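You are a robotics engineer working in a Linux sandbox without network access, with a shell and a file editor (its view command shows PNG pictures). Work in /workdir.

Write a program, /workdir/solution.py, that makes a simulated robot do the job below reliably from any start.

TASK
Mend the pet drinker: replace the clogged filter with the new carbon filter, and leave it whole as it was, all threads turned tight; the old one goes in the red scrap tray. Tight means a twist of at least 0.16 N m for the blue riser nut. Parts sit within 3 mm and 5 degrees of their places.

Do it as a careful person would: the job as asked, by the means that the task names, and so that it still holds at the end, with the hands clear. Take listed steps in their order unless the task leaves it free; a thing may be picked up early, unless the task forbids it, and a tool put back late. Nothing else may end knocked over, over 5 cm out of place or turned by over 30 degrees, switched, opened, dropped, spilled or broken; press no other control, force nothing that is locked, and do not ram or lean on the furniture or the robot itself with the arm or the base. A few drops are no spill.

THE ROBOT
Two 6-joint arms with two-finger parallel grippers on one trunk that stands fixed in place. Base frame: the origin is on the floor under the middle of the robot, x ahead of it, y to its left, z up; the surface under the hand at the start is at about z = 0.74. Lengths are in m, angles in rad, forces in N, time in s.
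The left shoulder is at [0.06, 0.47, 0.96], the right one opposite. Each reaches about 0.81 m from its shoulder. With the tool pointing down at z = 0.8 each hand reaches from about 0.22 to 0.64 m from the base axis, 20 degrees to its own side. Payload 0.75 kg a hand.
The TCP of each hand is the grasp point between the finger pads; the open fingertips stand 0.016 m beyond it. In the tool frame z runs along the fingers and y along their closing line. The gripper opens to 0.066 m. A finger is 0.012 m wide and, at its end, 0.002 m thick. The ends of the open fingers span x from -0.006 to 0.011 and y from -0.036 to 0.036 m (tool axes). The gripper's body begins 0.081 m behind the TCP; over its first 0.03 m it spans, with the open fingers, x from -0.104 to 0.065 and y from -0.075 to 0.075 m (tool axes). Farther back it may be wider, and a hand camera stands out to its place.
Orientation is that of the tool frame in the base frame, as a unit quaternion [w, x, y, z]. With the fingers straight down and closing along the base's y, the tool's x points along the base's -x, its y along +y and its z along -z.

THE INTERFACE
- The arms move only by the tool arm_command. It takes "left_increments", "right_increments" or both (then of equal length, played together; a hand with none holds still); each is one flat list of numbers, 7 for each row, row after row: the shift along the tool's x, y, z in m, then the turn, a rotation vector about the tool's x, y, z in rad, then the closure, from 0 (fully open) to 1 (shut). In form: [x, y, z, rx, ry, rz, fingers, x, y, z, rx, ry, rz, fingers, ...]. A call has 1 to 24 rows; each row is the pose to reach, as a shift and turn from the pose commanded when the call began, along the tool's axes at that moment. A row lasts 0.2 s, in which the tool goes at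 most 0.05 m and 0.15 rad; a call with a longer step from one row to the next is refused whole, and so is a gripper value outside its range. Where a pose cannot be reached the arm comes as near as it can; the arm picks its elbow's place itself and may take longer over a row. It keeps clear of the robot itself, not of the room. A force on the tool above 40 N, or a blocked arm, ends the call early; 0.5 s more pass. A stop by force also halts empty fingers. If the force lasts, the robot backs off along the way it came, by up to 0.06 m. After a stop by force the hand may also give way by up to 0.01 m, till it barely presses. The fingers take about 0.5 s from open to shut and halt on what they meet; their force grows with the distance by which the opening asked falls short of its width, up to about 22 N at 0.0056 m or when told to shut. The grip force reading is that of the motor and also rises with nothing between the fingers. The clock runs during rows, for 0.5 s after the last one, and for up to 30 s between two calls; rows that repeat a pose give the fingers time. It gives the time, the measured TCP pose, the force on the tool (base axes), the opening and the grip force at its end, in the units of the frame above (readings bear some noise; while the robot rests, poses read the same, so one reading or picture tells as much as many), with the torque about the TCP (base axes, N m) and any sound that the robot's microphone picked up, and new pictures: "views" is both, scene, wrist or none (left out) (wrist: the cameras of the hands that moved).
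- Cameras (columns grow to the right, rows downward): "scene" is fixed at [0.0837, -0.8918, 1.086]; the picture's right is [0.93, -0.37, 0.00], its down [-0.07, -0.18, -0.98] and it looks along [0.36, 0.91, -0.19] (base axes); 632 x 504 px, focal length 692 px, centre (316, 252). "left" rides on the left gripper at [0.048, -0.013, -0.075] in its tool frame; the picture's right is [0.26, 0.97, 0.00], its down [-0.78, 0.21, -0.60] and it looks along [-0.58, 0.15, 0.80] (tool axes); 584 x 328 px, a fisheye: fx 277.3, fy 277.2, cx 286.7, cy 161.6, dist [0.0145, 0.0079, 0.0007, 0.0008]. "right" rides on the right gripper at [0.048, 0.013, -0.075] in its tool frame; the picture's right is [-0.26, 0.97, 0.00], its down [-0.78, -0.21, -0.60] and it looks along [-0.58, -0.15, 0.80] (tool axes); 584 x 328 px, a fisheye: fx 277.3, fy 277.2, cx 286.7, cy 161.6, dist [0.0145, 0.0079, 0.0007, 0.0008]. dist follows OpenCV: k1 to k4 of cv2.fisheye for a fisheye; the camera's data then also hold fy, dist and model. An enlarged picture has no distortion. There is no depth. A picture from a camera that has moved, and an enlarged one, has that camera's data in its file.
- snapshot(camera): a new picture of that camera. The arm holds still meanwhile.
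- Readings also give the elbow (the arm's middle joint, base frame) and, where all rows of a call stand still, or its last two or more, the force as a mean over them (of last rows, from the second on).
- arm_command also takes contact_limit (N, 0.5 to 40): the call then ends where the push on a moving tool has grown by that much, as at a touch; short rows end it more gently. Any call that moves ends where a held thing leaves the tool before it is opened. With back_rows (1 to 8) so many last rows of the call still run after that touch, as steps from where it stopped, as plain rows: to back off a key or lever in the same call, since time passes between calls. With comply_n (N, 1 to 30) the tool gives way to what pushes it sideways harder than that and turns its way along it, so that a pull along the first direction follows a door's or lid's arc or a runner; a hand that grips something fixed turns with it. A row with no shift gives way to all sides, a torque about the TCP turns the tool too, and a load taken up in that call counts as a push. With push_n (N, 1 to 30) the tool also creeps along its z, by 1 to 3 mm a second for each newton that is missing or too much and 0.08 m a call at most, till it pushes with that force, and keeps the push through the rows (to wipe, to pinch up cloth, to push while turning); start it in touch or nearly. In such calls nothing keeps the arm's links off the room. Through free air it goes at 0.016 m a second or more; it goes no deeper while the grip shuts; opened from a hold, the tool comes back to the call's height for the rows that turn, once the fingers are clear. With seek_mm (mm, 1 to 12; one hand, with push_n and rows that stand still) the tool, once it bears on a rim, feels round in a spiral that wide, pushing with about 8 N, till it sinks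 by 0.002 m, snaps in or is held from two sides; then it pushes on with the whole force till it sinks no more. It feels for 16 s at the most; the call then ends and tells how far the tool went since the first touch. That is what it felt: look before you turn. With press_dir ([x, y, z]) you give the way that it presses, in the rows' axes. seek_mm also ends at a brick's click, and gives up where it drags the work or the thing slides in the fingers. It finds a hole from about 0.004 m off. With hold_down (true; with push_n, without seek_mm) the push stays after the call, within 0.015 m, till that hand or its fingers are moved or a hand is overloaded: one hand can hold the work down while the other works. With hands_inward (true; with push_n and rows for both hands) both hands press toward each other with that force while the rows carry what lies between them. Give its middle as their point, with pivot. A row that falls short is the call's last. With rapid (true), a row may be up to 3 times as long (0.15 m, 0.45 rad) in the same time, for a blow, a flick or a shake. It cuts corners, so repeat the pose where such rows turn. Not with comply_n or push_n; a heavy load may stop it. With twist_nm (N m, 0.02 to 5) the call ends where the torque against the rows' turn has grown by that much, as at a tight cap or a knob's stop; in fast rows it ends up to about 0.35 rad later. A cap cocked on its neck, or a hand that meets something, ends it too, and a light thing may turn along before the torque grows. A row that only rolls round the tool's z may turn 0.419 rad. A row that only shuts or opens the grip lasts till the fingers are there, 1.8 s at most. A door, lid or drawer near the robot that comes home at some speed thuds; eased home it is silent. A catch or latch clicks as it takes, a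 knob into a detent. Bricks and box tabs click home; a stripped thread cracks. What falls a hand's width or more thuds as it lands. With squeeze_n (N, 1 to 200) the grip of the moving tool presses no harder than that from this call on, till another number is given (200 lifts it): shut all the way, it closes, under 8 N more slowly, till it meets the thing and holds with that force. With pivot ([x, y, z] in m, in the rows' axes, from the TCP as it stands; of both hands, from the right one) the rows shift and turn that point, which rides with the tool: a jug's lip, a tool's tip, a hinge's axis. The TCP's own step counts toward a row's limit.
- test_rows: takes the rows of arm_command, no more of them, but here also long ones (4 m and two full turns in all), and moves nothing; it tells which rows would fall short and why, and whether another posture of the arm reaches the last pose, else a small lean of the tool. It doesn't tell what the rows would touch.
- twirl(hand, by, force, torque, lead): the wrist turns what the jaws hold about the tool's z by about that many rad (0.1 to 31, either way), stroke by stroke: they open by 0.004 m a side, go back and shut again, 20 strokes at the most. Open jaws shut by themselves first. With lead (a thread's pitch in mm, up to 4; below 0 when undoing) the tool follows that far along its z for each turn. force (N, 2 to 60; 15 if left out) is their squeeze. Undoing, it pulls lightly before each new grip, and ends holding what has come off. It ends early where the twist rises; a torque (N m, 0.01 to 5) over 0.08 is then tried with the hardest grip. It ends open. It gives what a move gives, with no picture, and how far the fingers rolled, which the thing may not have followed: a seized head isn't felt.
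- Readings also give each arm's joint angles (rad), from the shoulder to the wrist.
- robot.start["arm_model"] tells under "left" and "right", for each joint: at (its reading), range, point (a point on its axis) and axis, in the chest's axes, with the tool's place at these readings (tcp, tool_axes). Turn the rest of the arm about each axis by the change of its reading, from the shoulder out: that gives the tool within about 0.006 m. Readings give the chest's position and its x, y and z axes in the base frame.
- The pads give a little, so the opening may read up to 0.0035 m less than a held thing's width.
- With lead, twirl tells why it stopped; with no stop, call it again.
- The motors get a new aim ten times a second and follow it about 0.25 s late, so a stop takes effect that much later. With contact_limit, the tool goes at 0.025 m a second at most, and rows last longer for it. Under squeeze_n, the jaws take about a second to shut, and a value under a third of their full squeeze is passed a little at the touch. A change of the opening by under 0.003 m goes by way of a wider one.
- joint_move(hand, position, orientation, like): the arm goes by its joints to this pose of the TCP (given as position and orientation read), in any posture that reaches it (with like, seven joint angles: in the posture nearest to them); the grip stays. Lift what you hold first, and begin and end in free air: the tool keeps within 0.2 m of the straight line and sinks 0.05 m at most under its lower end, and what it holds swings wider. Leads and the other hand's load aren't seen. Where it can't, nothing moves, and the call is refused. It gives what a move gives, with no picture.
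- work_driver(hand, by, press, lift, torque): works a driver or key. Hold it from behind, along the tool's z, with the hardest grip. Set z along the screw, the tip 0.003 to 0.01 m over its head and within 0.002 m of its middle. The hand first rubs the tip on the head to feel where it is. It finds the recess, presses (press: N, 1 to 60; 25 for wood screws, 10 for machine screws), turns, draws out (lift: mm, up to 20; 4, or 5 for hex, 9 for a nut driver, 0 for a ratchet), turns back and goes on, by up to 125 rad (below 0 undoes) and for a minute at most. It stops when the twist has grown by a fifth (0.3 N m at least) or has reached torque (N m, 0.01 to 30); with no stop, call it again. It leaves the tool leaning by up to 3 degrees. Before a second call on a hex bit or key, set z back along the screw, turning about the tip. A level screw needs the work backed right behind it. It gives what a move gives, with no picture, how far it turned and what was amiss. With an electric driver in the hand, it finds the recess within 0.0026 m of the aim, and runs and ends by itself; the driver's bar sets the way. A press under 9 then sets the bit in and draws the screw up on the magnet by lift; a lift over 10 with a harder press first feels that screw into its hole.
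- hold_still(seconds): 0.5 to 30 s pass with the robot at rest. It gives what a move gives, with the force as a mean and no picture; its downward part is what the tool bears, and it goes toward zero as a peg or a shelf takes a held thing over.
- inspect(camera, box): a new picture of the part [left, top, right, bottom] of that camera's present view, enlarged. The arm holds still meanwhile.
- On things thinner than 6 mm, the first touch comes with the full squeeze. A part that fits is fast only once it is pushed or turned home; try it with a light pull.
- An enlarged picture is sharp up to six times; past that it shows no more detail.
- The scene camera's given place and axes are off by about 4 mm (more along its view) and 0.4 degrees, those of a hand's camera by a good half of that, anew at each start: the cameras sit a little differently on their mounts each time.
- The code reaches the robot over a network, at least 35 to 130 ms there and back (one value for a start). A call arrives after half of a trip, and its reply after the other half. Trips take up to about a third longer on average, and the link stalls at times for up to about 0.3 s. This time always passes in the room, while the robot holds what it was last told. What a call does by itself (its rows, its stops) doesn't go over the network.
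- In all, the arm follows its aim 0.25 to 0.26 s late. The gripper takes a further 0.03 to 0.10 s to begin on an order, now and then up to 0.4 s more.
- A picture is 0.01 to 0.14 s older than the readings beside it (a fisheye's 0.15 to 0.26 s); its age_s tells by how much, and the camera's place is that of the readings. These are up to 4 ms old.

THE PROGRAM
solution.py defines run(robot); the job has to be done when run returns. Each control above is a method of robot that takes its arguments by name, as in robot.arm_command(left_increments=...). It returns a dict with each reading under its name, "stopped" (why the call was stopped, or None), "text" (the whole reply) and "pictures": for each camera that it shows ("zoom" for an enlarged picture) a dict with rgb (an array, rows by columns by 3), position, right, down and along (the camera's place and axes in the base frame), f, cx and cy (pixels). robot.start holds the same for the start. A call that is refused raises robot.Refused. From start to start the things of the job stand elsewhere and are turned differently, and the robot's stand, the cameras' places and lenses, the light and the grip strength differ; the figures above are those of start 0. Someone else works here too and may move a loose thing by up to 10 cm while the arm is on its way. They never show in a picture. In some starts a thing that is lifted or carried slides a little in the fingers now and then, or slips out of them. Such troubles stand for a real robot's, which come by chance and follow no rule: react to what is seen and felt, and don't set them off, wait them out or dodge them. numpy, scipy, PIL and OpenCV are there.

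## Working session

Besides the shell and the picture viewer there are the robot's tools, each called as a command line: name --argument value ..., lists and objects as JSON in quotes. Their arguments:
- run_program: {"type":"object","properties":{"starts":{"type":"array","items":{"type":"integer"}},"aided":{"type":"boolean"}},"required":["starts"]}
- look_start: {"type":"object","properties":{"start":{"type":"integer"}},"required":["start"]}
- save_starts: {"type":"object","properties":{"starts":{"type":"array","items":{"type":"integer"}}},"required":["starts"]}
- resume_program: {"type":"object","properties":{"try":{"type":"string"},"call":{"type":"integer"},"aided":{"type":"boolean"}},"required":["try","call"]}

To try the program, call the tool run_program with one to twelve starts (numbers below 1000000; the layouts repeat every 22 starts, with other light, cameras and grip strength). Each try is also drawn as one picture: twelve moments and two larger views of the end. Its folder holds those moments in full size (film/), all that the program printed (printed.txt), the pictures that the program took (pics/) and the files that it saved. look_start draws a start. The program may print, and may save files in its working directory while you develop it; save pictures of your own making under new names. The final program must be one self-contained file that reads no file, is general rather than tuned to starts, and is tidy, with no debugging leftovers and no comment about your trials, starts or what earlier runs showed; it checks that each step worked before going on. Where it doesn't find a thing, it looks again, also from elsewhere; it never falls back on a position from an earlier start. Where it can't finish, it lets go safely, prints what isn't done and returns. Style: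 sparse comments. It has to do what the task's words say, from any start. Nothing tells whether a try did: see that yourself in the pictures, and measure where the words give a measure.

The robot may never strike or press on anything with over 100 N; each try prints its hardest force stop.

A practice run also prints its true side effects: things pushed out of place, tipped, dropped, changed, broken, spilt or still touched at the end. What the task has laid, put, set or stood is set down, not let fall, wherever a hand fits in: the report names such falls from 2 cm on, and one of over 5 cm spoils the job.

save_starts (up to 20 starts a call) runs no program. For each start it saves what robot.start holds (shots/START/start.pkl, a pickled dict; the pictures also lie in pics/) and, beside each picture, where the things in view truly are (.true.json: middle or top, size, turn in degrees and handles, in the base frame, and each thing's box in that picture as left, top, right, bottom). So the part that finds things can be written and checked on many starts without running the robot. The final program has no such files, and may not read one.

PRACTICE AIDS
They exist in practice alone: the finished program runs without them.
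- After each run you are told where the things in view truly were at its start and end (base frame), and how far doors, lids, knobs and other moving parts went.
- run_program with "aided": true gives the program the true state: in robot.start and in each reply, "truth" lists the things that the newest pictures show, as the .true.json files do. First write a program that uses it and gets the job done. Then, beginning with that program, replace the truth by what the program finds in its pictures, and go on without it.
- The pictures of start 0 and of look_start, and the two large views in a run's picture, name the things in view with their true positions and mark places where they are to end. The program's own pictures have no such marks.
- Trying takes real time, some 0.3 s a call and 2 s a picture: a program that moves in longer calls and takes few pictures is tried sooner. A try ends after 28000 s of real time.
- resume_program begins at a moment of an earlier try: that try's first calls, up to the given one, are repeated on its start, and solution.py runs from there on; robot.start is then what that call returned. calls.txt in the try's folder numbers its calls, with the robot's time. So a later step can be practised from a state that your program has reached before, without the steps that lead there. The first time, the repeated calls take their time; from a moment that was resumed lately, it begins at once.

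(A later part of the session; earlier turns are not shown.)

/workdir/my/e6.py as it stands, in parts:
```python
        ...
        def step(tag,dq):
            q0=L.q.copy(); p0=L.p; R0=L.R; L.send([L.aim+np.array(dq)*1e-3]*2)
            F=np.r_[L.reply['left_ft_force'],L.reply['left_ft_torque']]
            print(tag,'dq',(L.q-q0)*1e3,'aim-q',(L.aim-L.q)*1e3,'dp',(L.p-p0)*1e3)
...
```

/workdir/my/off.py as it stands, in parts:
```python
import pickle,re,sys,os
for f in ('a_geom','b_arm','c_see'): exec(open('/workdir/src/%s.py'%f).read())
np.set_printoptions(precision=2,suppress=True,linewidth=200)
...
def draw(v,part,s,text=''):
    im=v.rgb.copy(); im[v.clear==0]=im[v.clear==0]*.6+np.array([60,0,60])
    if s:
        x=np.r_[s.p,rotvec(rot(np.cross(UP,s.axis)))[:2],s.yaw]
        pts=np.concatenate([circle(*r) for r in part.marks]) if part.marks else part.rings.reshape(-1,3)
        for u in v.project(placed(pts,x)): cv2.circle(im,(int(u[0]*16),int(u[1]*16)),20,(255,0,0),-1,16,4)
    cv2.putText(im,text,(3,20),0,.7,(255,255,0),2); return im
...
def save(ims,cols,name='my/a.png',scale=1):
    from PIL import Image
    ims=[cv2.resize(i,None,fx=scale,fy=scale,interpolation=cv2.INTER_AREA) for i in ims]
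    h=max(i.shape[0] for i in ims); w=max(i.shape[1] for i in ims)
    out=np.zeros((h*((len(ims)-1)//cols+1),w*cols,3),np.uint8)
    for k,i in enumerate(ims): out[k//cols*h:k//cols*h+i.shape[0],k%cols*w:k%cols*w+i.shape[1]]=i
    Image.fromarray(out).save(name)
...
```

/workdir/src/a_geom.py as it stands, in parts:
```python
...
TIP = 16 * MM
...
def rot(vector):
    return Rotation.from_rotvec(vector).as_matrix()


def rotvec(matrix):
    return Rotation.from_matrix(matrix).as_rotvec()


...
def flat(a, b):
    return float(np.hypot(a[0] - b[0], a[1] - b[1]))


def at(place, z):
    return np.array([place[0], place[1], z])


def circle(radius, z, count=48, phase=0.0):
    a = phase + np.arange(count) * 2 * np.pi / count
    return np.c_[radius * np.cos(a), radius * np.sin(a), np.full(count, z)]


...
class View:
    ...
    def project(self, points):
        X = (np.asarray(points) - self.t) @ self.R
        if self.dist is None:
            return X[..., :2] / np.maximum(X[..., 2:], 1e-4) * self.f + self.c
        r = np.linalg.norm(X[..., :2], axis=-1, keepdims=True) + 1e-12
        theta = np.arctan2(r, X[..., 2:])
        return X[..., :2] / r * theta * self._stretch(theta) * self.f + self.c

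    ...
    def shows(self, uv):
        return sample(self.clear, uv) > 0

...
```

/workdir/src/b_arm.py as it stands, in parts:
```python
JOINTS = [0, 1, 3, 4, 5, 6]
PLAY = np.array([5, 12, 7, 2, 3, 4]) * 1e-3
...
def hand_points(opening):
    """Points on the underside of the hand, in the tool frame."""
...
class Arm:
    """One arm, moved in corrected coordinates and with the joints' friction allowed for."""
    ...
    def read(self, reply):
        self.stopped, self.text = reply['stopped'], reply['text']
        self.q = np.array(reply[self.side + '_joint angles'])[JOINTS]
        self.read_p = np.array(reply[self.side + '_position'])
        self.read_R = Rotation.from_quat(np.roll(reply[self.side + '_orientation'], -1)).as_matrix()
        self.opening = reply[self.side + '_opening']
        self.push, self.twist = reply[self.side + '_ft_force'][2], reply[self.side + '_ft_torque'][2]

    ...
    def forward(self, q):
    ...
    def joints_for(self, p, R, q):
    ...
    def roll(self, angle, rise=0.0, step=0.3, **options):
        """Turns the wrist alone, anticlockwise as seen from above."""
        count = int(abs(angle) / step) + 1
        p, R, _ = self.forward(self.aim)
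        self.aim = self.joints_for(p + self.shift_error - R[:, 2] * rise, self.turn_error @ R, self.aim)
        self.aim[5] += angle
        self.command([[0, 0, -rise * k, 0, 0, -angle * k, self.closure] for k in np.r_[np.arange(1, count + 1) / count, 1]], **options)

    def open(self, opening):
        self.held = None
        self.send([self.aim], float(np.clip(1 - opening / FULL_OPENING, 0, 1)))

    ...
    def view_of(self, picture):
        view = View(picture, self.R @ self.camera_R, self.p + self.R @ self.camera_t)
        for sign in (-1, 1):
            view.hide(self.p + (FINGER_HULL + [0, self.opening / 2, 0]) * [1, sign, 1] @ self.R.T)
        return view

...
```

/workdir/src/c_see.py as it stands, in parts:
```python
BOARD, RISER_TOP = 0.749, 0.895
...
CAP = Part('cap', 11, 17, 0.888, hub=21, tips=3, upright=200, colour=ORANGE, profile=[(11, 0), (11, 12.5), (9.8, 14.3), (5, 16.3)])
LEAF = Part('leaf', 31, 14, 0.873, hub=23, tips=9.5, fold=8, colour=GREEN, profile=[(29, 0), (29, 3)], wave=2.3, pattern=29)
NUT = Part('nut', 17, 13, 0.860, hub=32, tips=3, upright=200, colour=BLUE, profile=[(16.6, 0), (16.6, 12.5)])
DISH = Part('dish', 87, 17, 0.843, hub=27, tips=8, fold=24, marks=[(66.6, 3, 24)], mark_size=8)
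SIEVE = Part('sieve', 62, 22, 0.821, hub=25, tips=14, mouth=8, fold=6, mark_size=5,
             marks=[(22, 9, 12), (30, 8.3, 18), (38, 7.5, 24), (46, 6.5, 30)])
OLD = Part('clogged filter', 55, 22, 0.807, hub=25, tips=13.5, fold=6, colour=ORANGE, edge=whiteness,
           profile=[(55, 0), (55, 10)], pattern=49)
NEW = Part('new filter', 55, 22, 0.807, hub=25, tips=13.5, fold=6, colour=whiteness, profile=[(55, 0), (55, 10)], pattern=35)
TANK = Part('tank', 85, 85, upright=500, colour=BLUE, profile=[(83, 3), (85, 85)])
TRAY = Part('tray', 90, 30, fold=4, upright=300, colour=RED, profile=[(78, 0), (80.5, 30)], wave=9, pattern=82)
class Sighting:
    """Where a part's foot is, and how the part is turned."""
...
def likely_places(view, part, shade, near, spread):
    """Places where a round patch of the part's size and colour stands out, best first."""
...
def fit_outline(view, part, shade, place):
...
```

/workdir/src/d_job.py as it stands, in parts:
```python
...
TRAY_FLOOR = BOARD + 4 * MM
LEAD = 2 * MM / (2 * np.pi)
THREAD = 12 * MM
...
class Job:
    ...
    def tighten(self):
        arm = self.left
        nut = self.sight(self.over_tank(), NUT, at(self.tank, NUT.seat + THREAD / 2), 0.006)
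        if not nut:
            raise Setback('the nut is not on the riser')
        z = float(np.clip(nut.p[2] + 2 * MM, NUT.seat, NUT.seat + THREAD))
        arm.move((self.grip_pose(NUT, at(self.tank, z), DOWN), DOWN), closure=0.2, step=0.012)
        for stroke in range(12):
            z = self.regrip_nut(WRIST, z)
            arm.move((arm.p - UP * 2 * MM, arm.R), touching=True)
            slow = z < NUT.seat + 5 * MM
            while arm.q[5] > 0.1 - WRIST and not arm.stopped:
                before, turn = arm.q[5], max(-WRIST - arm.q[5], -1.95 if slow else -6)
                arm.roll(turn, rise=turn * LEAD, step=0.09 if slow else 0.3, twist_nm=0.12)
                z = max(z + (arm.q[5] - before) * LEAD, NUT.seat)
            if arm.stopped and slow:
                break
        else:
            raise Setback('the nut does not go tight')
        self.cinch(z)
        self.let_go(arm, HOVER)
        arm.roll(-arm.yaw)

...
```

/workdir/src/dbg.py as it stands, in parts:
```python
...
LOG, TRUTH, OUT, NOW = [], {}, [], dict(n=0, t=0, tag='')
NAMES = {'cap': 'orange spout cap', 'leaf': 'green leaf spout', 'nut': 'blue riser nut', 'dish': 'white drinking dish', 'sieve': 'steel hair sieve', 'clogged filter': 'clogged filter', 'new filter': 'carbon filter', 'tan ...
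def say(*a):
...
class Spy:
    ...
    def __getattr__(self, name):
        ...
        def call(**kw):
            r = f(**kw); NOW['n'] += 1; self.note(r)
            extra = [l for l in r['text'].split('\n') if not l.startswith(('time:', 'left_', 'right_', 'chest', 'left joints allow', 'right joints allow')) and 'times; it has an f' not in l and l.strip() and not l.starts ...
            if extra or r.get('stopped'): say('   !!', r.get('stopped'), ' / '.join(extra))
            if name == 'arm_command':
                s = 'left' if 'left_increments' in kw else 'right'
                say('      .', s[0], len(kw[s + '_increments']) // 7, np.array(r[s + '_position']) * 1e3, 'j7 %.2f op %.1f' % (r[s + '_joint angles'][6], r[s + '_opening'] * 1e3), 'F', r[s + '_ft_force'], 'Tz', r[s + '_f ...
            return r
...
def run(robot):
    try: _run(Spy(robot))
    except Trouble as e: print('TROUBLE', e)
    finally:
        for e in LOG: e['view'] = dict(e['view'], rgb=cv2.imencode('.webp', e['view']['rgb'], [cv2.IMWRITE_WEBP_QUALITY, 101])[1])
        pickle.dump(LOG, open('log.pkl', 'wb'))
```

```bash
cd /workdir; cat > my/mock.py <<'EOF'
import pickle,json,sys,time,traceback
for f in ('a_geom','b_arm','c_see','d_job'): exec(compile(open('/workdir/src/%s.py'%f).read(),f,'exec'))
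np.set_printoptions(precision=3,suppress=True,linewidth=200)
NAMES = {CAP: 'orange spout cap', LEAF: 'green leaf spout', NUT: 'blue riser nut', DISH: 'white drinking dish', SIEVE: 'steel hair sieve', OLD: 'clogged filter', NEW: 'carbon filter', TANK: 'pet drinker tank', TRAY: 'red scrap tray'}
class Mock:
    class Refused(Exception): pass
    def __init__(s,n):
        s.start=pickle.load(open('/workdir/shots/%d/start.pkl'%n,'rb')); s.start['text']=''
        T={}
        for c in('scene','left','right'):
            for t in json.load(open('/workdir/shots/%d/pics/000_%s.true.json'%(n,c)))['things']: T[t['name']]=t
        tank=np.array(T['pet drinker tank']['centre'][:2]); s.pos={}
        for p in (CAP,LEAF,NUT,DISH,SIEVE,OLD): s.pos[p]=at(tank,p.seat)
        s.pos[TANK]=at(tank,BOARD); s.pos[NEW]=at(T['carbon filter']['centre'],BOARD); s.pos[TRAY]=at(T['red scrap tray']['centre'],BOARD)
        s.k={a:Arm(s,a) for a in('left','right')}; s.aim={a:s.k[a].q.copy() for a in s.k}; s.q={a:s.k[a].q.copy() for a in s.k}
        s.op={a:.066 for a in s.k}; s.held={a:None for a in s.k}; s.t=0; s.n=0; s.pics=0; s.notes=[]; s.log=[]; s.tag=''
        s.turns=0.
    def reply(s,stopped=None):
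        r=dict(stopped=stopped,text='',time=s.t); s.n+=1
        for a,k in s.k.items():
            p,R,_=k.forward(s.q[a]); q=np.zeros(7); q[JOINTS]=s.q[a]
            r.update({a+'_joint angles':q,a+'_position':p,a+'_orientation':np.roll(Rotation.from_matrix(R).as_quat(),1),a+'_opening':s.op[a],a+'_ft_force':[0,0,s.f.get(a,0)],a+'_ft_torque':[0,0,s.tz]})
        return r
    f={}; tz=0
    def note(s,x):
        if x not in s.notes: s.notes.append(x)
    def arm_command(s,**kw):
        a='left' if 'left_increments' in kw else 'right'; k=s.k[a]; rows=np.reshape(kw[a+'_increments'],(-1,7))
        assert 1<=len(rows)<=24
        p0,R0,_=k.forward(s.aim[a]); lp,lR=p0,R0; stopped=None; s.f={}; s.tz=0
        for r in rows:
            p,R=p0+R0@r[:3],R0@rot(r[3:6]); rv=rotvec(lR.T@R)
            assert np.linalg.norm(p-lp)<=.0501,('step',np.linalg.norm(p-lp))
            assert np.linalg.norm(rv)<=.1501 or (np.hypot(*rv[:2])<1e-6 and abs(rv[2])<.419),('turn',rv)
            assert 0<=r[6]<=1
            lp,lR=p,R; s.aim[a]=k.joints_for(p,R,s.aim[a]); j7=s.q[a][5]
            s.q[a]=np.clip(s.q[a],s.aim[a]-PLAY,s.aim[a]+PLAY); s.t+=.2
            p1,R1,_=k.forward(s.q[a])
            if np.linalg.norm(k.forward(s.aim[a])[0]-p)>.003: s.note('short %s %s'%(a,s.tag))
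            want=(1-r[6])*.066; h=s.held[a]
            if h and want>h[0].hub+.002:
                part=h[0]; P=s.pos[part]
                if flat(P,s.pos[TANK])<.006: s.pos[part]=at(s.pos[TANK],part.seat if part is not NUT else NUT.seat+np.clip(s.turns*LEAD,0,THREAD))
                else:
                    if P[2]-BOARD>.008: s.note('drop %s %.3f'%(part.name,P[2]-BOARD))
                    s.pos[part]=at(P,TRAY_FLOOR if flat(P,s.pos[TRAY])<.03 else BOARD)
                s.held[a]=h=None
            if not h and want<.01:
                c=[(abs(P[2]+part.tips-(p1+R1[:,2]*TIP)[2]),i,part) for i,(part,P) in enumerate(s.pos.items()) if part.hub and flat(P,p1)<.008]
                if c and min(c)[0]<.006: part=min(c)[2]; s.held[a]=h=(part,R1.T@(s.pos[part]-p1))
            s.op[a]=h[0].hub if h else want
            if h:
                s.pos[h[0]]=p1+R1@h[1]
                if h[0] is NUT and flat(p1,s.pos[TANK])<.01:
                    s.turns=min(s.turns+s.q[a][5]-j7,THREAD/LEAD)
                    if s.turns<0:
                        s.turns=0; s.tz=.5
                        if 'twist_nm' in kw: stopped='twist'; break
            pts=hand_points(s.op[a])@R1.T+p1
            for part,P in s.pos.items():
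                if h and part is h[0]: continue
                top=P[2]+(part.height if part is TANK or part is TRAY else part.tips-.002)
                d=np.linalg.norm(pts[:,:2]-P[:2],axis=1)
                hit=(d<part.radius)&(pts[:,2]<top)&(d>(.068 if part is TRAY else .02))
                if hit.any(): s.note('hand hits %s in %s'%(part.name,s.tag))
                if h and flat(P,s.pos[h[0]])>.012 and flat(P,s.pos[h[0]])<part.radius+h[0].radius and s.pos[h[0]][2]<P[2]+part.height: s.note('%s hits %s in %s'%(h[0].name,part.name,s.tag))
            o='left' if a=='right' else 'right'; d=flat(p1,s.k[o].forward(s.q[o])[0])
            if d<.2: s.note('hands close in %s'%s.tag)
        s.t+=.7
        return s.reply(stopped)
    def inspect(s,camera,box):
        s.pics+=1; s.t+=.3; s.n+=1; z=2.
        b=np.array(box); L=s.k[camera].lens; ang=lambda u,c: np.tan((u-c)/277.)
        f=584/(ang(b[2],L.c[0])-ang(b[0],L.c[0]))
        return dict(pictures=dict(zoom=dict(rgb=np.zeros((380,584,3),np.uint8),right=[1,0,0],down=[0,1,0],along=[0,0,1],position=[0,0,0],f=f,cx=-ang(b[0],L.c[0])*f,cy=-ang(b[1],L.c[1])*f)))
def see(view,part,near,spread=.015,rise=.012):
    P=M.pos[part]; uv=view.project(P+circle(part.radius*.8,0,16))
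    vis=(uv>0).all(1)&(uv<view.grey.shape[::-1]).all(1)
    if flat(P,near)<spread+.005 and abs(P[2]-near[2])<rise and vis.mean()>.5: return Sighting(np.r_[P,0,0,0],1)
    M.note('miss %s in %s'%(part.name,M.tag))
Arm.find_mount=lambda s:None
_p=Job.persist
def persist(s,step,part):
    M.tag=step.__name__+' '+part.name; _p(s,step,part); M.log.append('%s%s %d'%(part.name[:4],np.round((M.pos[part]-M.pos[TANK])[:2]*1e3).astype(int).tolist(),M.t))
Job.persist=persist
for n in ([int(x) for x in sys.argv[1:]] or range(22)):
    M=Mock(n); t=time.process_time(); print('==',n,'tank',M.pos[TANK][:2],'new',(M.pos[NEW]-M.pos[TANK])[:2])
    try: run(M)
    except Exception as e: print(M.tag); traceback.print_exc(limit=-3,file=sys.stdout)
    print('  ',' '.join(M.log)); print('   calls',M.n,'pics',M.pics,'t %.0f cpu %.0f'%(M.t,time.process_time()-t),M.notes)
EOF
timeout 550 python3 my/mock.py 0 1 19
```

```text
== 0 tank [0.43  0.052] new [-0.149 -0.212]
   cap[-138, 186] 51 leaf[-61, 184] 72 nut[20, 180] 181 dish[37, 307] 205 siev[-128, 312] 229 clog[-142, -82] 254 clog[45, -310] 289 new [0, 0] 349 siev[0, 0] 381 dish[0, 0] 412 nut[0, 0] 571 leaf[0, 0] 597 cap[0, 0] 623
   calls 376 pics 82 t 628 cpu 7 ['hand hits tank in remove clogged filter', 'hand hits tank in fit new filter', 'hand hits new filter in fit new filter', 'hand hits sieve in fit sieve', 'hand hits tank in fit sieve', 'miss dish in fit dish', 'hand hits dish in fit dish', 'hand hits leaf in fit leaf', 'hand hits leaf in fit cap']
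== 1 tank [0.43  0.152] new [ 0.015 -0.144]
   cap[-138, 187] 55 leaf[-61, 184] 77 nut[20, 180] 186 dish[37, 307] 209 siev[-128, 312] 234 clog[-142, -82] 258 clog[45, -310] 293 new [0, 0] 355 siev[0, 0] 387 dish[0, 0] 418 nut[0, 0] 578 leaf[0, 0] 605 cap[0, 0] 631
   calls 376 pics 82 t 635 cpu 7 ['hand hits tank in remove clogged filter', 'hand hits tank in fit new filter', 'hand hits new filter in fit new filter', 'hand hits sieve in fit sieve', 'hand hits tank in fit sieve', 'miss dish in fit dish', 'hand hits dish in fit dish', 'hand hits leaf in fit leaf', 'hand hits leaf in fit cap']
== 19 tank [0.53  0.152] new [-0.164 -0.09 ]
   cap[-138, 187] 57 leaf[-61, 184] 79 nut[20, 180] 188 dish[37, 307] 211 siev[-128, 312] 235 clog[-147, 48] 260 new [0, 0] 295 clog[45, -310] 350 siev[0, 0] 391 dish[0, 0] 422 nut[0, 0] 581 leaf[0, 0] 608 cap[0, 0] 634
   calls 381 pics 84 t 639 cpu 7 ['miss new filter in ', 'hand hits tank in remove clogged filter', 'hand hits tank in fit new filter', 'hand hits new filter in fit new filter', 'hand hits clogged filter in scrap clogged filter', 'miss sieve in fit sieve', 'hand hits sieve in fit sieve', 'hand hits tank in fit sieve', 'miss dish in fit dish', 'hand hits dish in fit dish', 'hand hits leaf in fit leaf']
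```

```bash
cd /workdir; sed -i "s/if hit.any(): s.note/if hit.any() and flat(p1,P)>.02: s.note/" my/mock.py; (timeout 550 python3 my/mock.py 2 3 4 5 6 7 8 9 10 11 > my/m1.txt &  timeout 550 python3 my/mock.py 12 13 14 15 16 17 18 20 21 > my/m2.txt; wait); cat my/m1.txt my/m2.txt
```

```text
== 2 tank [0.43  0.102] new [-0.134 -0.111]
   cap[-138, 186] 54 leaf[-61, 184] 75 nut[20, 180] 183 dish[37, 307] 206 siev[-128, 312] 231 clog[-147, 48] 255 clog[45, -310] 294 new [0, 0] 335 siev[0, 0] 367 dish[0, 0] 398 nut[0, 0] 557 leaf[0, 0] 583 cap[0, 0] 609
   calls 361 pics 78 t 614 cpu 7 ['miss dish in fit dish']
== 3 tank [0.48  0.202] new [-0.169 -0.157]
   cap[-138, 187] 55 leaf[-61, 184] 77 nut[20, 180] 184 dish[37, 307] 208 siev[-128, 312] 232 clog[-42, -162] 257 clog[45, -310] 290 new [0, 0] 332 siev[0, 0] 364 dish[0, 0] 395 nut[0, 0] 554 leaf[0, 0] 581 cap[0, 0] 607
   calls 360 pics 78 t 611 cpu 7 ['miss sieve in fit sieve', 'miss dish in fit dish']
== 4 tank [0.43  0.052] new [-0.176 -0.165]
   cap[-138, 186] 52 leaf[-61, 184] 74 nut[20, 180] 183 dish[37, 307] 206 siev[-128, 312] 231 clog[-147, 48] 255 clog[45, -310] 294 new [0, 0] 354 siev[0, 0] 386 dish[0, 0] 417 nut[0, 0] 576 leaf[0, 0] 603 cap[0, 0] 628
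   calls 378 pics 83 t 633 cpu 9 ['miss new filter in ', 'miss dish in fit dish']
== 5 tank [0.48  0.152] new [-0.16  -0.257]
   cap[-138, 187] 54 leaf[-61, 184] 76 nut[20, 180] 184 dish[37, 307] 207 siev[-128, 312] 232 clog[-142, -82] 256 clog[45, -310] 291 new [0, 0] 352 siev[0, 0] 384 dish[0, 0] 415 nut[0, 0] 574 leaf[0, 0] 601 cap[0, 0] 627
   calls 375 pics 82 t 631 cpu 7 ['miss dish in fit dish']
== 6 tank [0.43  0.152] new [-0.155 -0.235]
   cap[-138, 186] 52 leaf[-61, 184] 74 nut[20, 180] 182 dish[37, 307] 205 siev[-128, 312] 230 clog[-142, -82] 254 clog[45, -310] 289 new [0, 0] 331 siev[0, 0] 363 dish[0, 0] 394 nut[0, 0] 554 leaf[0, 0] 581 cap[0, 0] 606
   calls 360 pics 78 t 611 cpu 6 ['miss sieve in fit sieve', 'miss dish in fit dish']
== 7 tank [0.43  0.052] new [-0.113 -0.144]
   cap[-138, 186] 51 leaf[-61, 184] 73 nut[20, 180] 182 dish[37, 307] 205 siev[-128, 312] 229 clog[-147, 48] 254 clog[45, -310] 292 new [0, 0] 352 siev[0, 0] 384 dish[0, 0] 415 nut[0, 0] 574 leaf[0, 0] 600 cap[0, 0] 626
   calls 376 pics 82 t 631 cpu 8 ['miss sieve in fit sieve', 'miss dish in fit dish']
== 8 tank [0.48  0.152] new [-0.092 -0.161]
   cap[-138, 187] 52 leaf[-61, 184] 74 nut[20, 180] 182 dish[37, 307] 205 siev[-128, 312] 230 clog[-147, -47] 254 clog[45, -310] 290 new [0, 0] 332 siev[0, 0] 364 dish[0, 0] 395 nut[0, 0] 554 leaf[0, 0] 580 cap[0, 0] 606
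   calls 360 pics 78 t 611 cpu 7 ['miss dish in fit dish']
== 9 tank [0.53  0.202] new [-0.145 -0.242]
   cap[-138, 187] 54 leaf[-61, 184] 75 nut[20, 180] 183 dish[37, 307] 206 siev[-128, 312] 231 clog[-142, -82] 255 clog[45, -310] 291 new [0, 0] 353 siev[0, 0] 385 dish[0, 0] 416 nut[0, 0] 574 leaf[0, 0] 601 cap[0, 0] 627
   calls 376 pics 82 t 631 cpu 11 ['miss sieve in fit sieve', 'miss dish in fit dish']
== 10 tank [0.48  0.102] new [-0.138 -0.222]
   cap[-138, 187] 53 leaf[-61, 184] 74 nut[20, 180] 183 dish[37, 307] 206 siev[-128, 312] 231 clog[-142, -82] 256 clog[45, -310] 291 new [0, 0] 352 siev[0, 0] 384 dish[0, 0] 415 nut[0, 0] 573 leaf[0, 0] 600 cap[0, 0] 625
   calls 376 pics 82 t 630 cpu 8 ['miss sieve in fit sieve', 'miss dish in fit dish']
== 11 tank [0.43  0.102] new [-0.16  -0.184]
   cap[-138, 187] 52 leaf[-61, 184] 74 nut[20, 180] 183 dish[37, 307] 206 siev[-127, 312] 231 clog[-147, -57] 255 clog[45, -310] 291 new [0, 0] 333 siev[0, 0] 364 dish[0, 0] 396 nut[0, 0] 554 leaf[0, 0] 581 cap[0, 0] 607
   calls 361 pics 78 t 611 cpu 8 ['miss sieve in fit sieve', 'miss dish in fit dish']
== 12 tank [0.43  0.052] new [-0.129 -0.202]
   cap[-138, 186] 51 leaf[-61, 184] 73 nut[20, 180] 181 dish[37, 307] 205 siev[-128, 312] 229 clog[-142, -77] 254 clog[45, -310] 290 new [0, 0] 350 siev[0, 0] 382 dish[0, 0] 413 nut[0, 0] 570 leaf[0, 0] 596 cap[0, 0] 622
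   calls 375 pics 82 t 627 cpu 7 ['miss sieve in fit sieve', 'miss dish in fit dish']
== 13 tank [0.53  0.152] new [-0.146 -0.147]
   cap[-138, 187] 53 leaf[-61, 184] 75 nut[20, 180] 184 dish[37, 307] 207 siev[-128, 312] 232 clog[-147, 48] 256 new [0, 0] 293 clog[45, -310] 347 siev[0, 0] 388 dish[0, 0] 419 nut[0, 0] 578 leaf[0, 0] 604 cap[0, 0] 630
   calls 378 pics 83 t 635 cpu 8 ['miss sieve in fit sieve', 'miss dish in fit dish']
== 14 tank [0.48  0.202] new [-0.115 -0.247]
   cap[-138, 187] 54 leaf[-61, 184] 76 nut[20, 180] 184 dish[37, 307] 207 siev[-128, 312] 232 clog[-142, -102] 256 clog[45, -310] 291 new [0, 0] 353 siev[0, 0] 385 dish[0, 0] 416 nut[0, 0] 575 leaf[0, 0] 602 cap[0, 0] 627
   calls 375 pics 82 t 632 cpu 9 ['miss dish in fit dish']
== 15 tank [0.43  0.052] new [-0.118 -0.119]
   cap[-138, 186] 52 leaf[-61, 184] 74 nut[20, 180] 183 dish[37, 307] 206 siev[-127, 312] 231 clog[-147, 48] 255 clog[45, -310] 294 new [0, 0] 334 siev[0, 0] 366 dish[0, 0] 397 nut[0, 0] 555 leaf[0, 0] 582 cap[0, 0] 608
   calls 361 pics 78 t 613 cpu 7 ['miss sieve in fit sieve', 'miss dish in fit dish']
== 16 tank [0.43  0.202] new [-0.106 -0.122]
   cap[-138, 186] 56 leaf[-61, 184] 77 nut[20, 180] 186 dish[37, 307] 210 siev[-127, 312] 234 clog[-142, -242] 260 clog[45, -310] 293 new [0, 0] 333 siev[0, 0] 365 dish[0, 0] 396 nut[0, 0] 555 leaf[0, 0] 582 cap[0, 0] 608
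   calls 361 pics 78 t 612 cpu 6 ['miss dish in fit dish']
== 17 tank [0.48  0.102] new [-0.127 -0.204]
   cap[-138, 186] 53 leaf[-61, 184] 75 nut[20, 180] 184 dish[37, 307] 207 siev[-128, 312] 232 clog[-142, -77] 256 clog[45, -310] 292 new [0, 0] 353 siev[0, 0] 385 dish[0, 0] 416 nut[0, 0] 574 leaf[0, 0] 601 cap[0, 0] 626
   calls 376 pics 82 t 631 cpu 8 ['miss dish in fit dish']
== 18 tank [0.43  0.152] new [ 0.012 -0.149]
   cap[-138, 187] 55 leaf[-61, 184] 77 nut[20, 180] 185 dish[37, 307] 208 siev[-128, 312] 233 clog[-142, -82] 257 clog[45, -310] 292 new [0, 0] 354 siev[0, 0] 386 dish[0, 0] 417 nut[0, 0] 576 leaf[0, 0] 603 cap[0, 0] 629
   calls 375 pics 82 t 634 cpu 9 ['miss dish in fit dish']
== 20 tank [0.43  0.052] new [-0.13  -0.101]
   cap[-138, 186] 53 leaf[-61, 184] 74 nut[20, 180] 183 dish[37, 307] 207 siev[-128, 312] 231 clog[-147, 48] 256 clog[45, -310] 294 new [0, 0] 335 siev[0, 0] 366 dish[0, 0] 398 nut[0, 0] 556 leaf[0, 0] 582 cap[0, 0] 608
   calls 361 pics 78 t 613 cpu 9 ['miss sieve in fit sieve', 'miss dish in fit dish']
== 21 tank [0.48  0.102] new [-0.155 -0.211]
   cap[-138, 186] 52 leaf[-61, 184] 74 nut[20, 180] 183 dish[37, 307] 206 siev[-128, 312] 231 clog[-142, -82] 255 clog[45, -310] 290 new [0, 0] 351 siev[0, 0] 383 dish[0, 0] 414 nut[0, 0] 573 leaf[0, 0] 599 cap[0, 0] 625
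   calls 376 pics 82 t 630 cpu 8 ['miss sieve in fit sieve', 'miss dish in fit dish']
```

```bash
cd /workdir; cat > my/t1.py <<'EOF'
import pickle,json,sys,time,glob
from PIL import Image
exec(open('/workdir/my/off.py').read())
class Rb: pass
ims=[]
for n in range(22):
    r=Rb(); r.start=pickle.load(open('/workdir/shots/%d/start.pkl'%n,'rb')); r.start.setdefault('text','')
    T={}
    for c in('scene','left','right'):
        for t in json.load(open('/workdir/shots/%d/pics/000_%s.true.json'%(n,c)))['things']: T[t['name']]=t
    a=Arm(r,'left'); v=a.view_of(r.start['pictures']['left']); t=time.process_time()
    f=see(v,DISH,at(a.p,DISH.seat),.45,.035)
    out=[f and ((f.p-at(T['pet drinker tank']['centre'],DISH.seat))*1e3,round(f.tilt,1),round(f.support,2))]
    for side in ('left','right'):
      a=Arm(r,side); v=a.view_of(r.start['pictures'][side])
      for part,name in ((NEW,'carbon filter'),(TRAY,'red scrap tray')):
        P=at(T[name]['centre'],BOARD); vis=v.shows(v.project(P+circle(part.radius,0))).mean()
        f=see(v,part,P+[.05,-.06,0],.2,.03)
        out.append((side[0],part.name[:3],'%.1f'%vis,f and (np.round((f.p-P)*1e3).astype(int).tolist(),round(f.support,2))))
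    print(n,*out,'%.1fs'%(time.process_time()-t))
EOF
python3 my/t1.py 2>&1 | sed 's/np.float64//g'
```

```text
0 (array([-10.38,   0.93,  -4.51]), 2.6, (1.0)) ('l', 'new', '0.5', None) ('l', 'tra', '0.4', ([3, 0, 0], (0.67))) ('r', 'new', '0.4', None) ('r', 'tra', '1.0', None) 1.0s
1 (array([27.3 ,  9.45, 11.25]), 6.5, (1.0)) ('l', 'new', '0.4', None) ('l', 'tra', '0.5', ([25, 26, -3], (0.81))) ('r', 'new', '0.8', ([2, -12, 0], (1.0))) ('r', 'tra', '0.8', ([-5, -15, -5], (0.74))) 1.1s
2 (array([ -7.82, -11.82,   4.41]), 2.1, (1.0)) ('l', 'new', '0.0', ([37, -200, 0], (0.62))) ('l', 'tra', '0.9', ([-18, -25, 5], (0.84))) ('r', 'new', '0.4', ([1, 1, 0], (1.0))) ('r', 'tra', '0.9', ([-6, -10, -15], (0.74))) 0.9s
3 (array([ -6.42, -12.35,   3.25]), 0.8, (1.0)) ('l', 'new', '0.2', None) ('l', 'tra', '0.6', ([-22, -25, -5], (0.82))) ('r', 'new', '0.7', ([4, 0, -1], (1.0))) ('r', 'tra', '1.0', ([6, -2, -3], (0.78))) 1.5s
4 (array([-6.22, -6.26, -1.22]), 2.1, (1.0)) ('l', 'new', '0.0', None) ('l', 'tra', '0.7', None) ('r', 'new', '0.0', None) ('r', 'tra', '1.0', ([12, -3, -5], (0.69))) 1.3s
5 (array([-1.93,  1.74, -2.69]), 1.4, (1.0)) ('l', 'new', '0.6', None) ('l', 'tra', '0.4', ([-16, 16, 2], (0.66))) ('r', 'new', '0.6', ([-3, 2, -1], (1.0))) ('r', 'tra', '1.0', ([3, 8, -12], (0.77))) 0.8s
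6 (array([ 0.05, -5.24,  0.28]), 2.5, (1.0)) ('l', 'new', '0.0', None) ('l', 'tra', '0.7', ([22, -9, 5], (0.7))) ('r', 'new', '0.3', None) ('r', 'tra', '1.0', ([-3, -8, -8], (0.78))) 0.9s
7 (array([26.78,  5.11,  2.42]), 5.2, (1.0)) ('l', 'new', '0.7', ([39, 5, -10], (1.0))) ('l', 'tra', '0.4', None) ('r', 'new', '0.6', ([-10, 10, 3], (1.0))) ('r', 'tra', '0.8', ([-2, 8, -18], (0.76))) 0.8s
8 (array([-11.78,   2.71,  -5.88]), 2.2, (1.0)) ('l', 'new', '1.0', None) ('l', 'tra', '0.4', ([-12, 9, 1], (0.76))) ('r', 'new', '0.8', None) ('r', 'tra', '1.0', ([-2, -1, -14], (0.79))) 0.9s
9 (array([ 5.01, -4.18,  1.75]), 2.0, (0.88)) ('l', 'new', '0.8', None) ('l', 'tra', '0.3', None) ('r', 'new', '1.0', ([-8, 5, -3], (1.0))) ('r', 'tra', '1.0', ([-1, 2, -18], (0.82))) 0.7s
10 (array([7.41, 1.78, 4.48]), 3.1, (1.0)) ('l', 'new', '0.2', None) ('l', 'tra', '0.5', None) ('r', 'new', '0.7', None) ('r', 'tra', '1.0', ([7, -7, -9], (0.78))) 1.0s
11 (array([ -3.98, -11.83,   4.56]), 2.7, (1.0)) ('l', 'new', '0.0', None) ('l', 'tra', '0.5', None) ('r', 'new', '0.2', None) ('r', 'tra', '0.9', ([-2, -7, -15], (0.8))) 1.3s
12 (array([11.04,  9.83, -2.42]), 4.5, (1.0)) ('l', 'new', '0.2', None) ('l', 'tra', '0.6', None) ('r', 'new', '0.6', ([-4, 19, 0], (1.0))) ('r', 'tra', '0.8', ([-4, 12, -14], (0.79))) 1.3s
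13 (array([ 5.1 ,  9.12, -1.34]), 2.1, (0.86)) ('l', 'new', '0.7', ([5, 13, -6], (1.0))) ('l', 'tra', '0.5', None) ('r', 'new', '0.8', ([-5, -5, -4], (1.0))) ('r', 'tra', '1.0', ([-2, -11, -21], (0.75))) 1.1s
14 (array([ -3.85, -16.35,  -2.39]), 2.3, (1.0)) ('l', 'new', '0.7', None) ('l', 'tra', '0.5', ([-13, -24, 5], (0.75))) ('r', 'new', '1.0', ([-16, 17, 0], (1.0))) ('r', 'tra', '1.0', ([-11, 13, -21], (0.71))) 1.1s
15 (array([  9.86, -14.06,   3.48]), 3.9, (1.0)) ('l', 'new', '0.4', ([14, -11, 0], (1.0))) ('l', 'tra', '0.5', None) ('r', 'new', '0.0', None) ('r', 'tra', '0.9', ([8, -23, -3], (0.68))) 0.8s
16 (array([ 0.08, -0.85, -6.31]), 0.6, (1.0)) ('l', 'new', '0.4', None) ('l', 'tra', '0.7', ([-3, -6, -18], (0.8))) ('r', 'new', '0.8', ([-11, 4, -2], (1.0))) ('r', 'tra', '1.0', ([-13, -3, -22], (0.79))) 0.8s
17 (array([-3.83, 21.01, -7.56]), 3.5, (0.93)) ('l', 'new', '0.7', None) ('l', 'tra', '0.5', ([-10, 56, -3], (0.75))) ('r', 'new', '0.8', ([4, -1, -2], (1.0))) ('r', 'tra', '0.8', ([3, -9, -4], (0.76))) 0.7s
18 (array([13.87, -4.63,  9.81]), 3.6, (1.0)) ('l', 'new', '0.5', None) ('l', 'tra', '0.6', ([8, -12, -10], (0.82))) ('r', 'new', '0.8', ([-1, 18, 4], (1.0))) ('r', 'tra', '0.8', ([7, 18, -6], (0.75))) 0.7s
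19 (array([-2.4 ,  7.89,  2.45]), 1.8, (0.87)) ('l', 'new', '0.6', ([-4, 14, -2], (1.0))) ('l', 'tra', '0.5', ([-12, 22, -6], (0.71))) ('r', 'new', '0.7', ([7, 13, 5], (0.97))) ('r', 'tra', '1.0', ([5, 5, -7], (0.73))) 0.7s
20 (array([ 1.17,  0.84, -1.95]), 3.4, (1.0)) ('l', 'new', '0.3', None) ('l', 'tra', '0.4', None) ('r', 'new', '0.4', None) ('r', 'tra', '0.8', ([-13, 9, -26], (0.68))) 1.1s
21 (array([ 6.61, 10.3 , -1.08]), 3.1, (1.0)) ('l', 'new', '0.4', None) ('l', 'tra', '0.5', ([-7, 33, -4], (0.82))) ('r', 'new', '0.6', ([4, 0, -4], (1.0))) ('r', 'tra', '0.8', ([4, -7, -5], (0.8))) 0.9s
```

```bash
cd /workdir; cat > my/t2.py <<'EOF'
import pickle,json,sys,time,glob
exec(open('/workdir/my/off.py').read())
class Rb: pass
ims=[]
for n,side,part,name in [(8,'left',NEW,'carbon filter'),(8,'right',NEW,'carbon filter'),(9,'left',NEW,'carbon filter'),(10,'right',NEW,'carbon filter'),(0,'right',TRAY,'red scrap tray'),(9,'right',TRAY,'red scrap tray')]:
    r=Rb(); r.start=pickle.load(open('/workdir/shots/%d/start.pkl'%n,'rb')); r.start.setdefault('text','')
    T={}
    for c in('scene','left','right'):
        for t in json.load(open('/workdir/shots/%d/pics/000_%s.true.json'%(n,c)))['things']: T[t['name']]=t
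    a=Arm(r,side); v=a.view_of(r.start['pictures'][side]); P=at(T[name]['centre'],BOARD)
    f=see(v,part,P+[.05,-.06,0],.2,.03)
    im=draw(v,part,f,str(n))
    for p in likely_places(v,part,part.colour(v.smooth),P+[.05,-.06,0],.2):
        s=fit_outline(v,part,part.edge(v.smooth),p); print(n,side,(p-P)*1e3,s and ((s.p-P)*1e3,s.support))
        cv2.circle(im,tuple(v.project(p).astype(int).tolist()),3,(0,255,255),-1)
    ims.append(im)
save(ims,2,scale=1.4)
EOF
python3 my/t2.py 2>&1 | sed 's/np.float64//g'
```

```text
8 left [ 160. -170.    0.] None
8 left [139.38 -94.38   0.  ] None
8 left [  15.62 -245.62    0.  ] (array([  13.89, -245.29,    7.39]), (0.2708333333333333))
8 left [ 84.37 132.5    0.  ] (array([ 75.04, 151.25,   8.22]), (0.2926829268292683))
8 right [153.12 -25.62   0.  ] (array([147.32, -27.53,   2.4 ]), (0.35185185185185186))
8 right [-18.75  63.75   0.  ] (array([-15.3 ,  65.48,   2.09]), (0.37662337662337664))
8 right [125.62 118.75   0.  ] None
8 right [118.75  98.12   0.  ] None
9 left [173.75 -73.75   0.  ] None
9 left [  50.   -101.25    0.  ] (array([ 44.19, -91.86,   1.27]), (0.2708333333333333))
9 left [  98.13 -252.5     0.  ] None
9 left [  -5. -225.    0.] None
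10 right [ 160. -225.    0.] None
10 right [ 180.62 -101.25    0.  ] (array([ 181.39, -103.15,    3.62]), (0.3229166666666667))
10 right [208.12  29.38   0.  ] (array([194.39,  30.41,   5.48]), (0.3))
10 right [  56.88 -128.75    0.  ] (array([  59.18, -123.3 ,    9.63]), (0.28125))
0 right [-51.25  18.75   0.  ] (array([-35.2 ,  10.41, -31.88]), (0.6666666666666666))
9 right [-28.75   7.5    0.  ] (array([ -1.25,   2.08, -18.43]), (0.8229166666666666))
```

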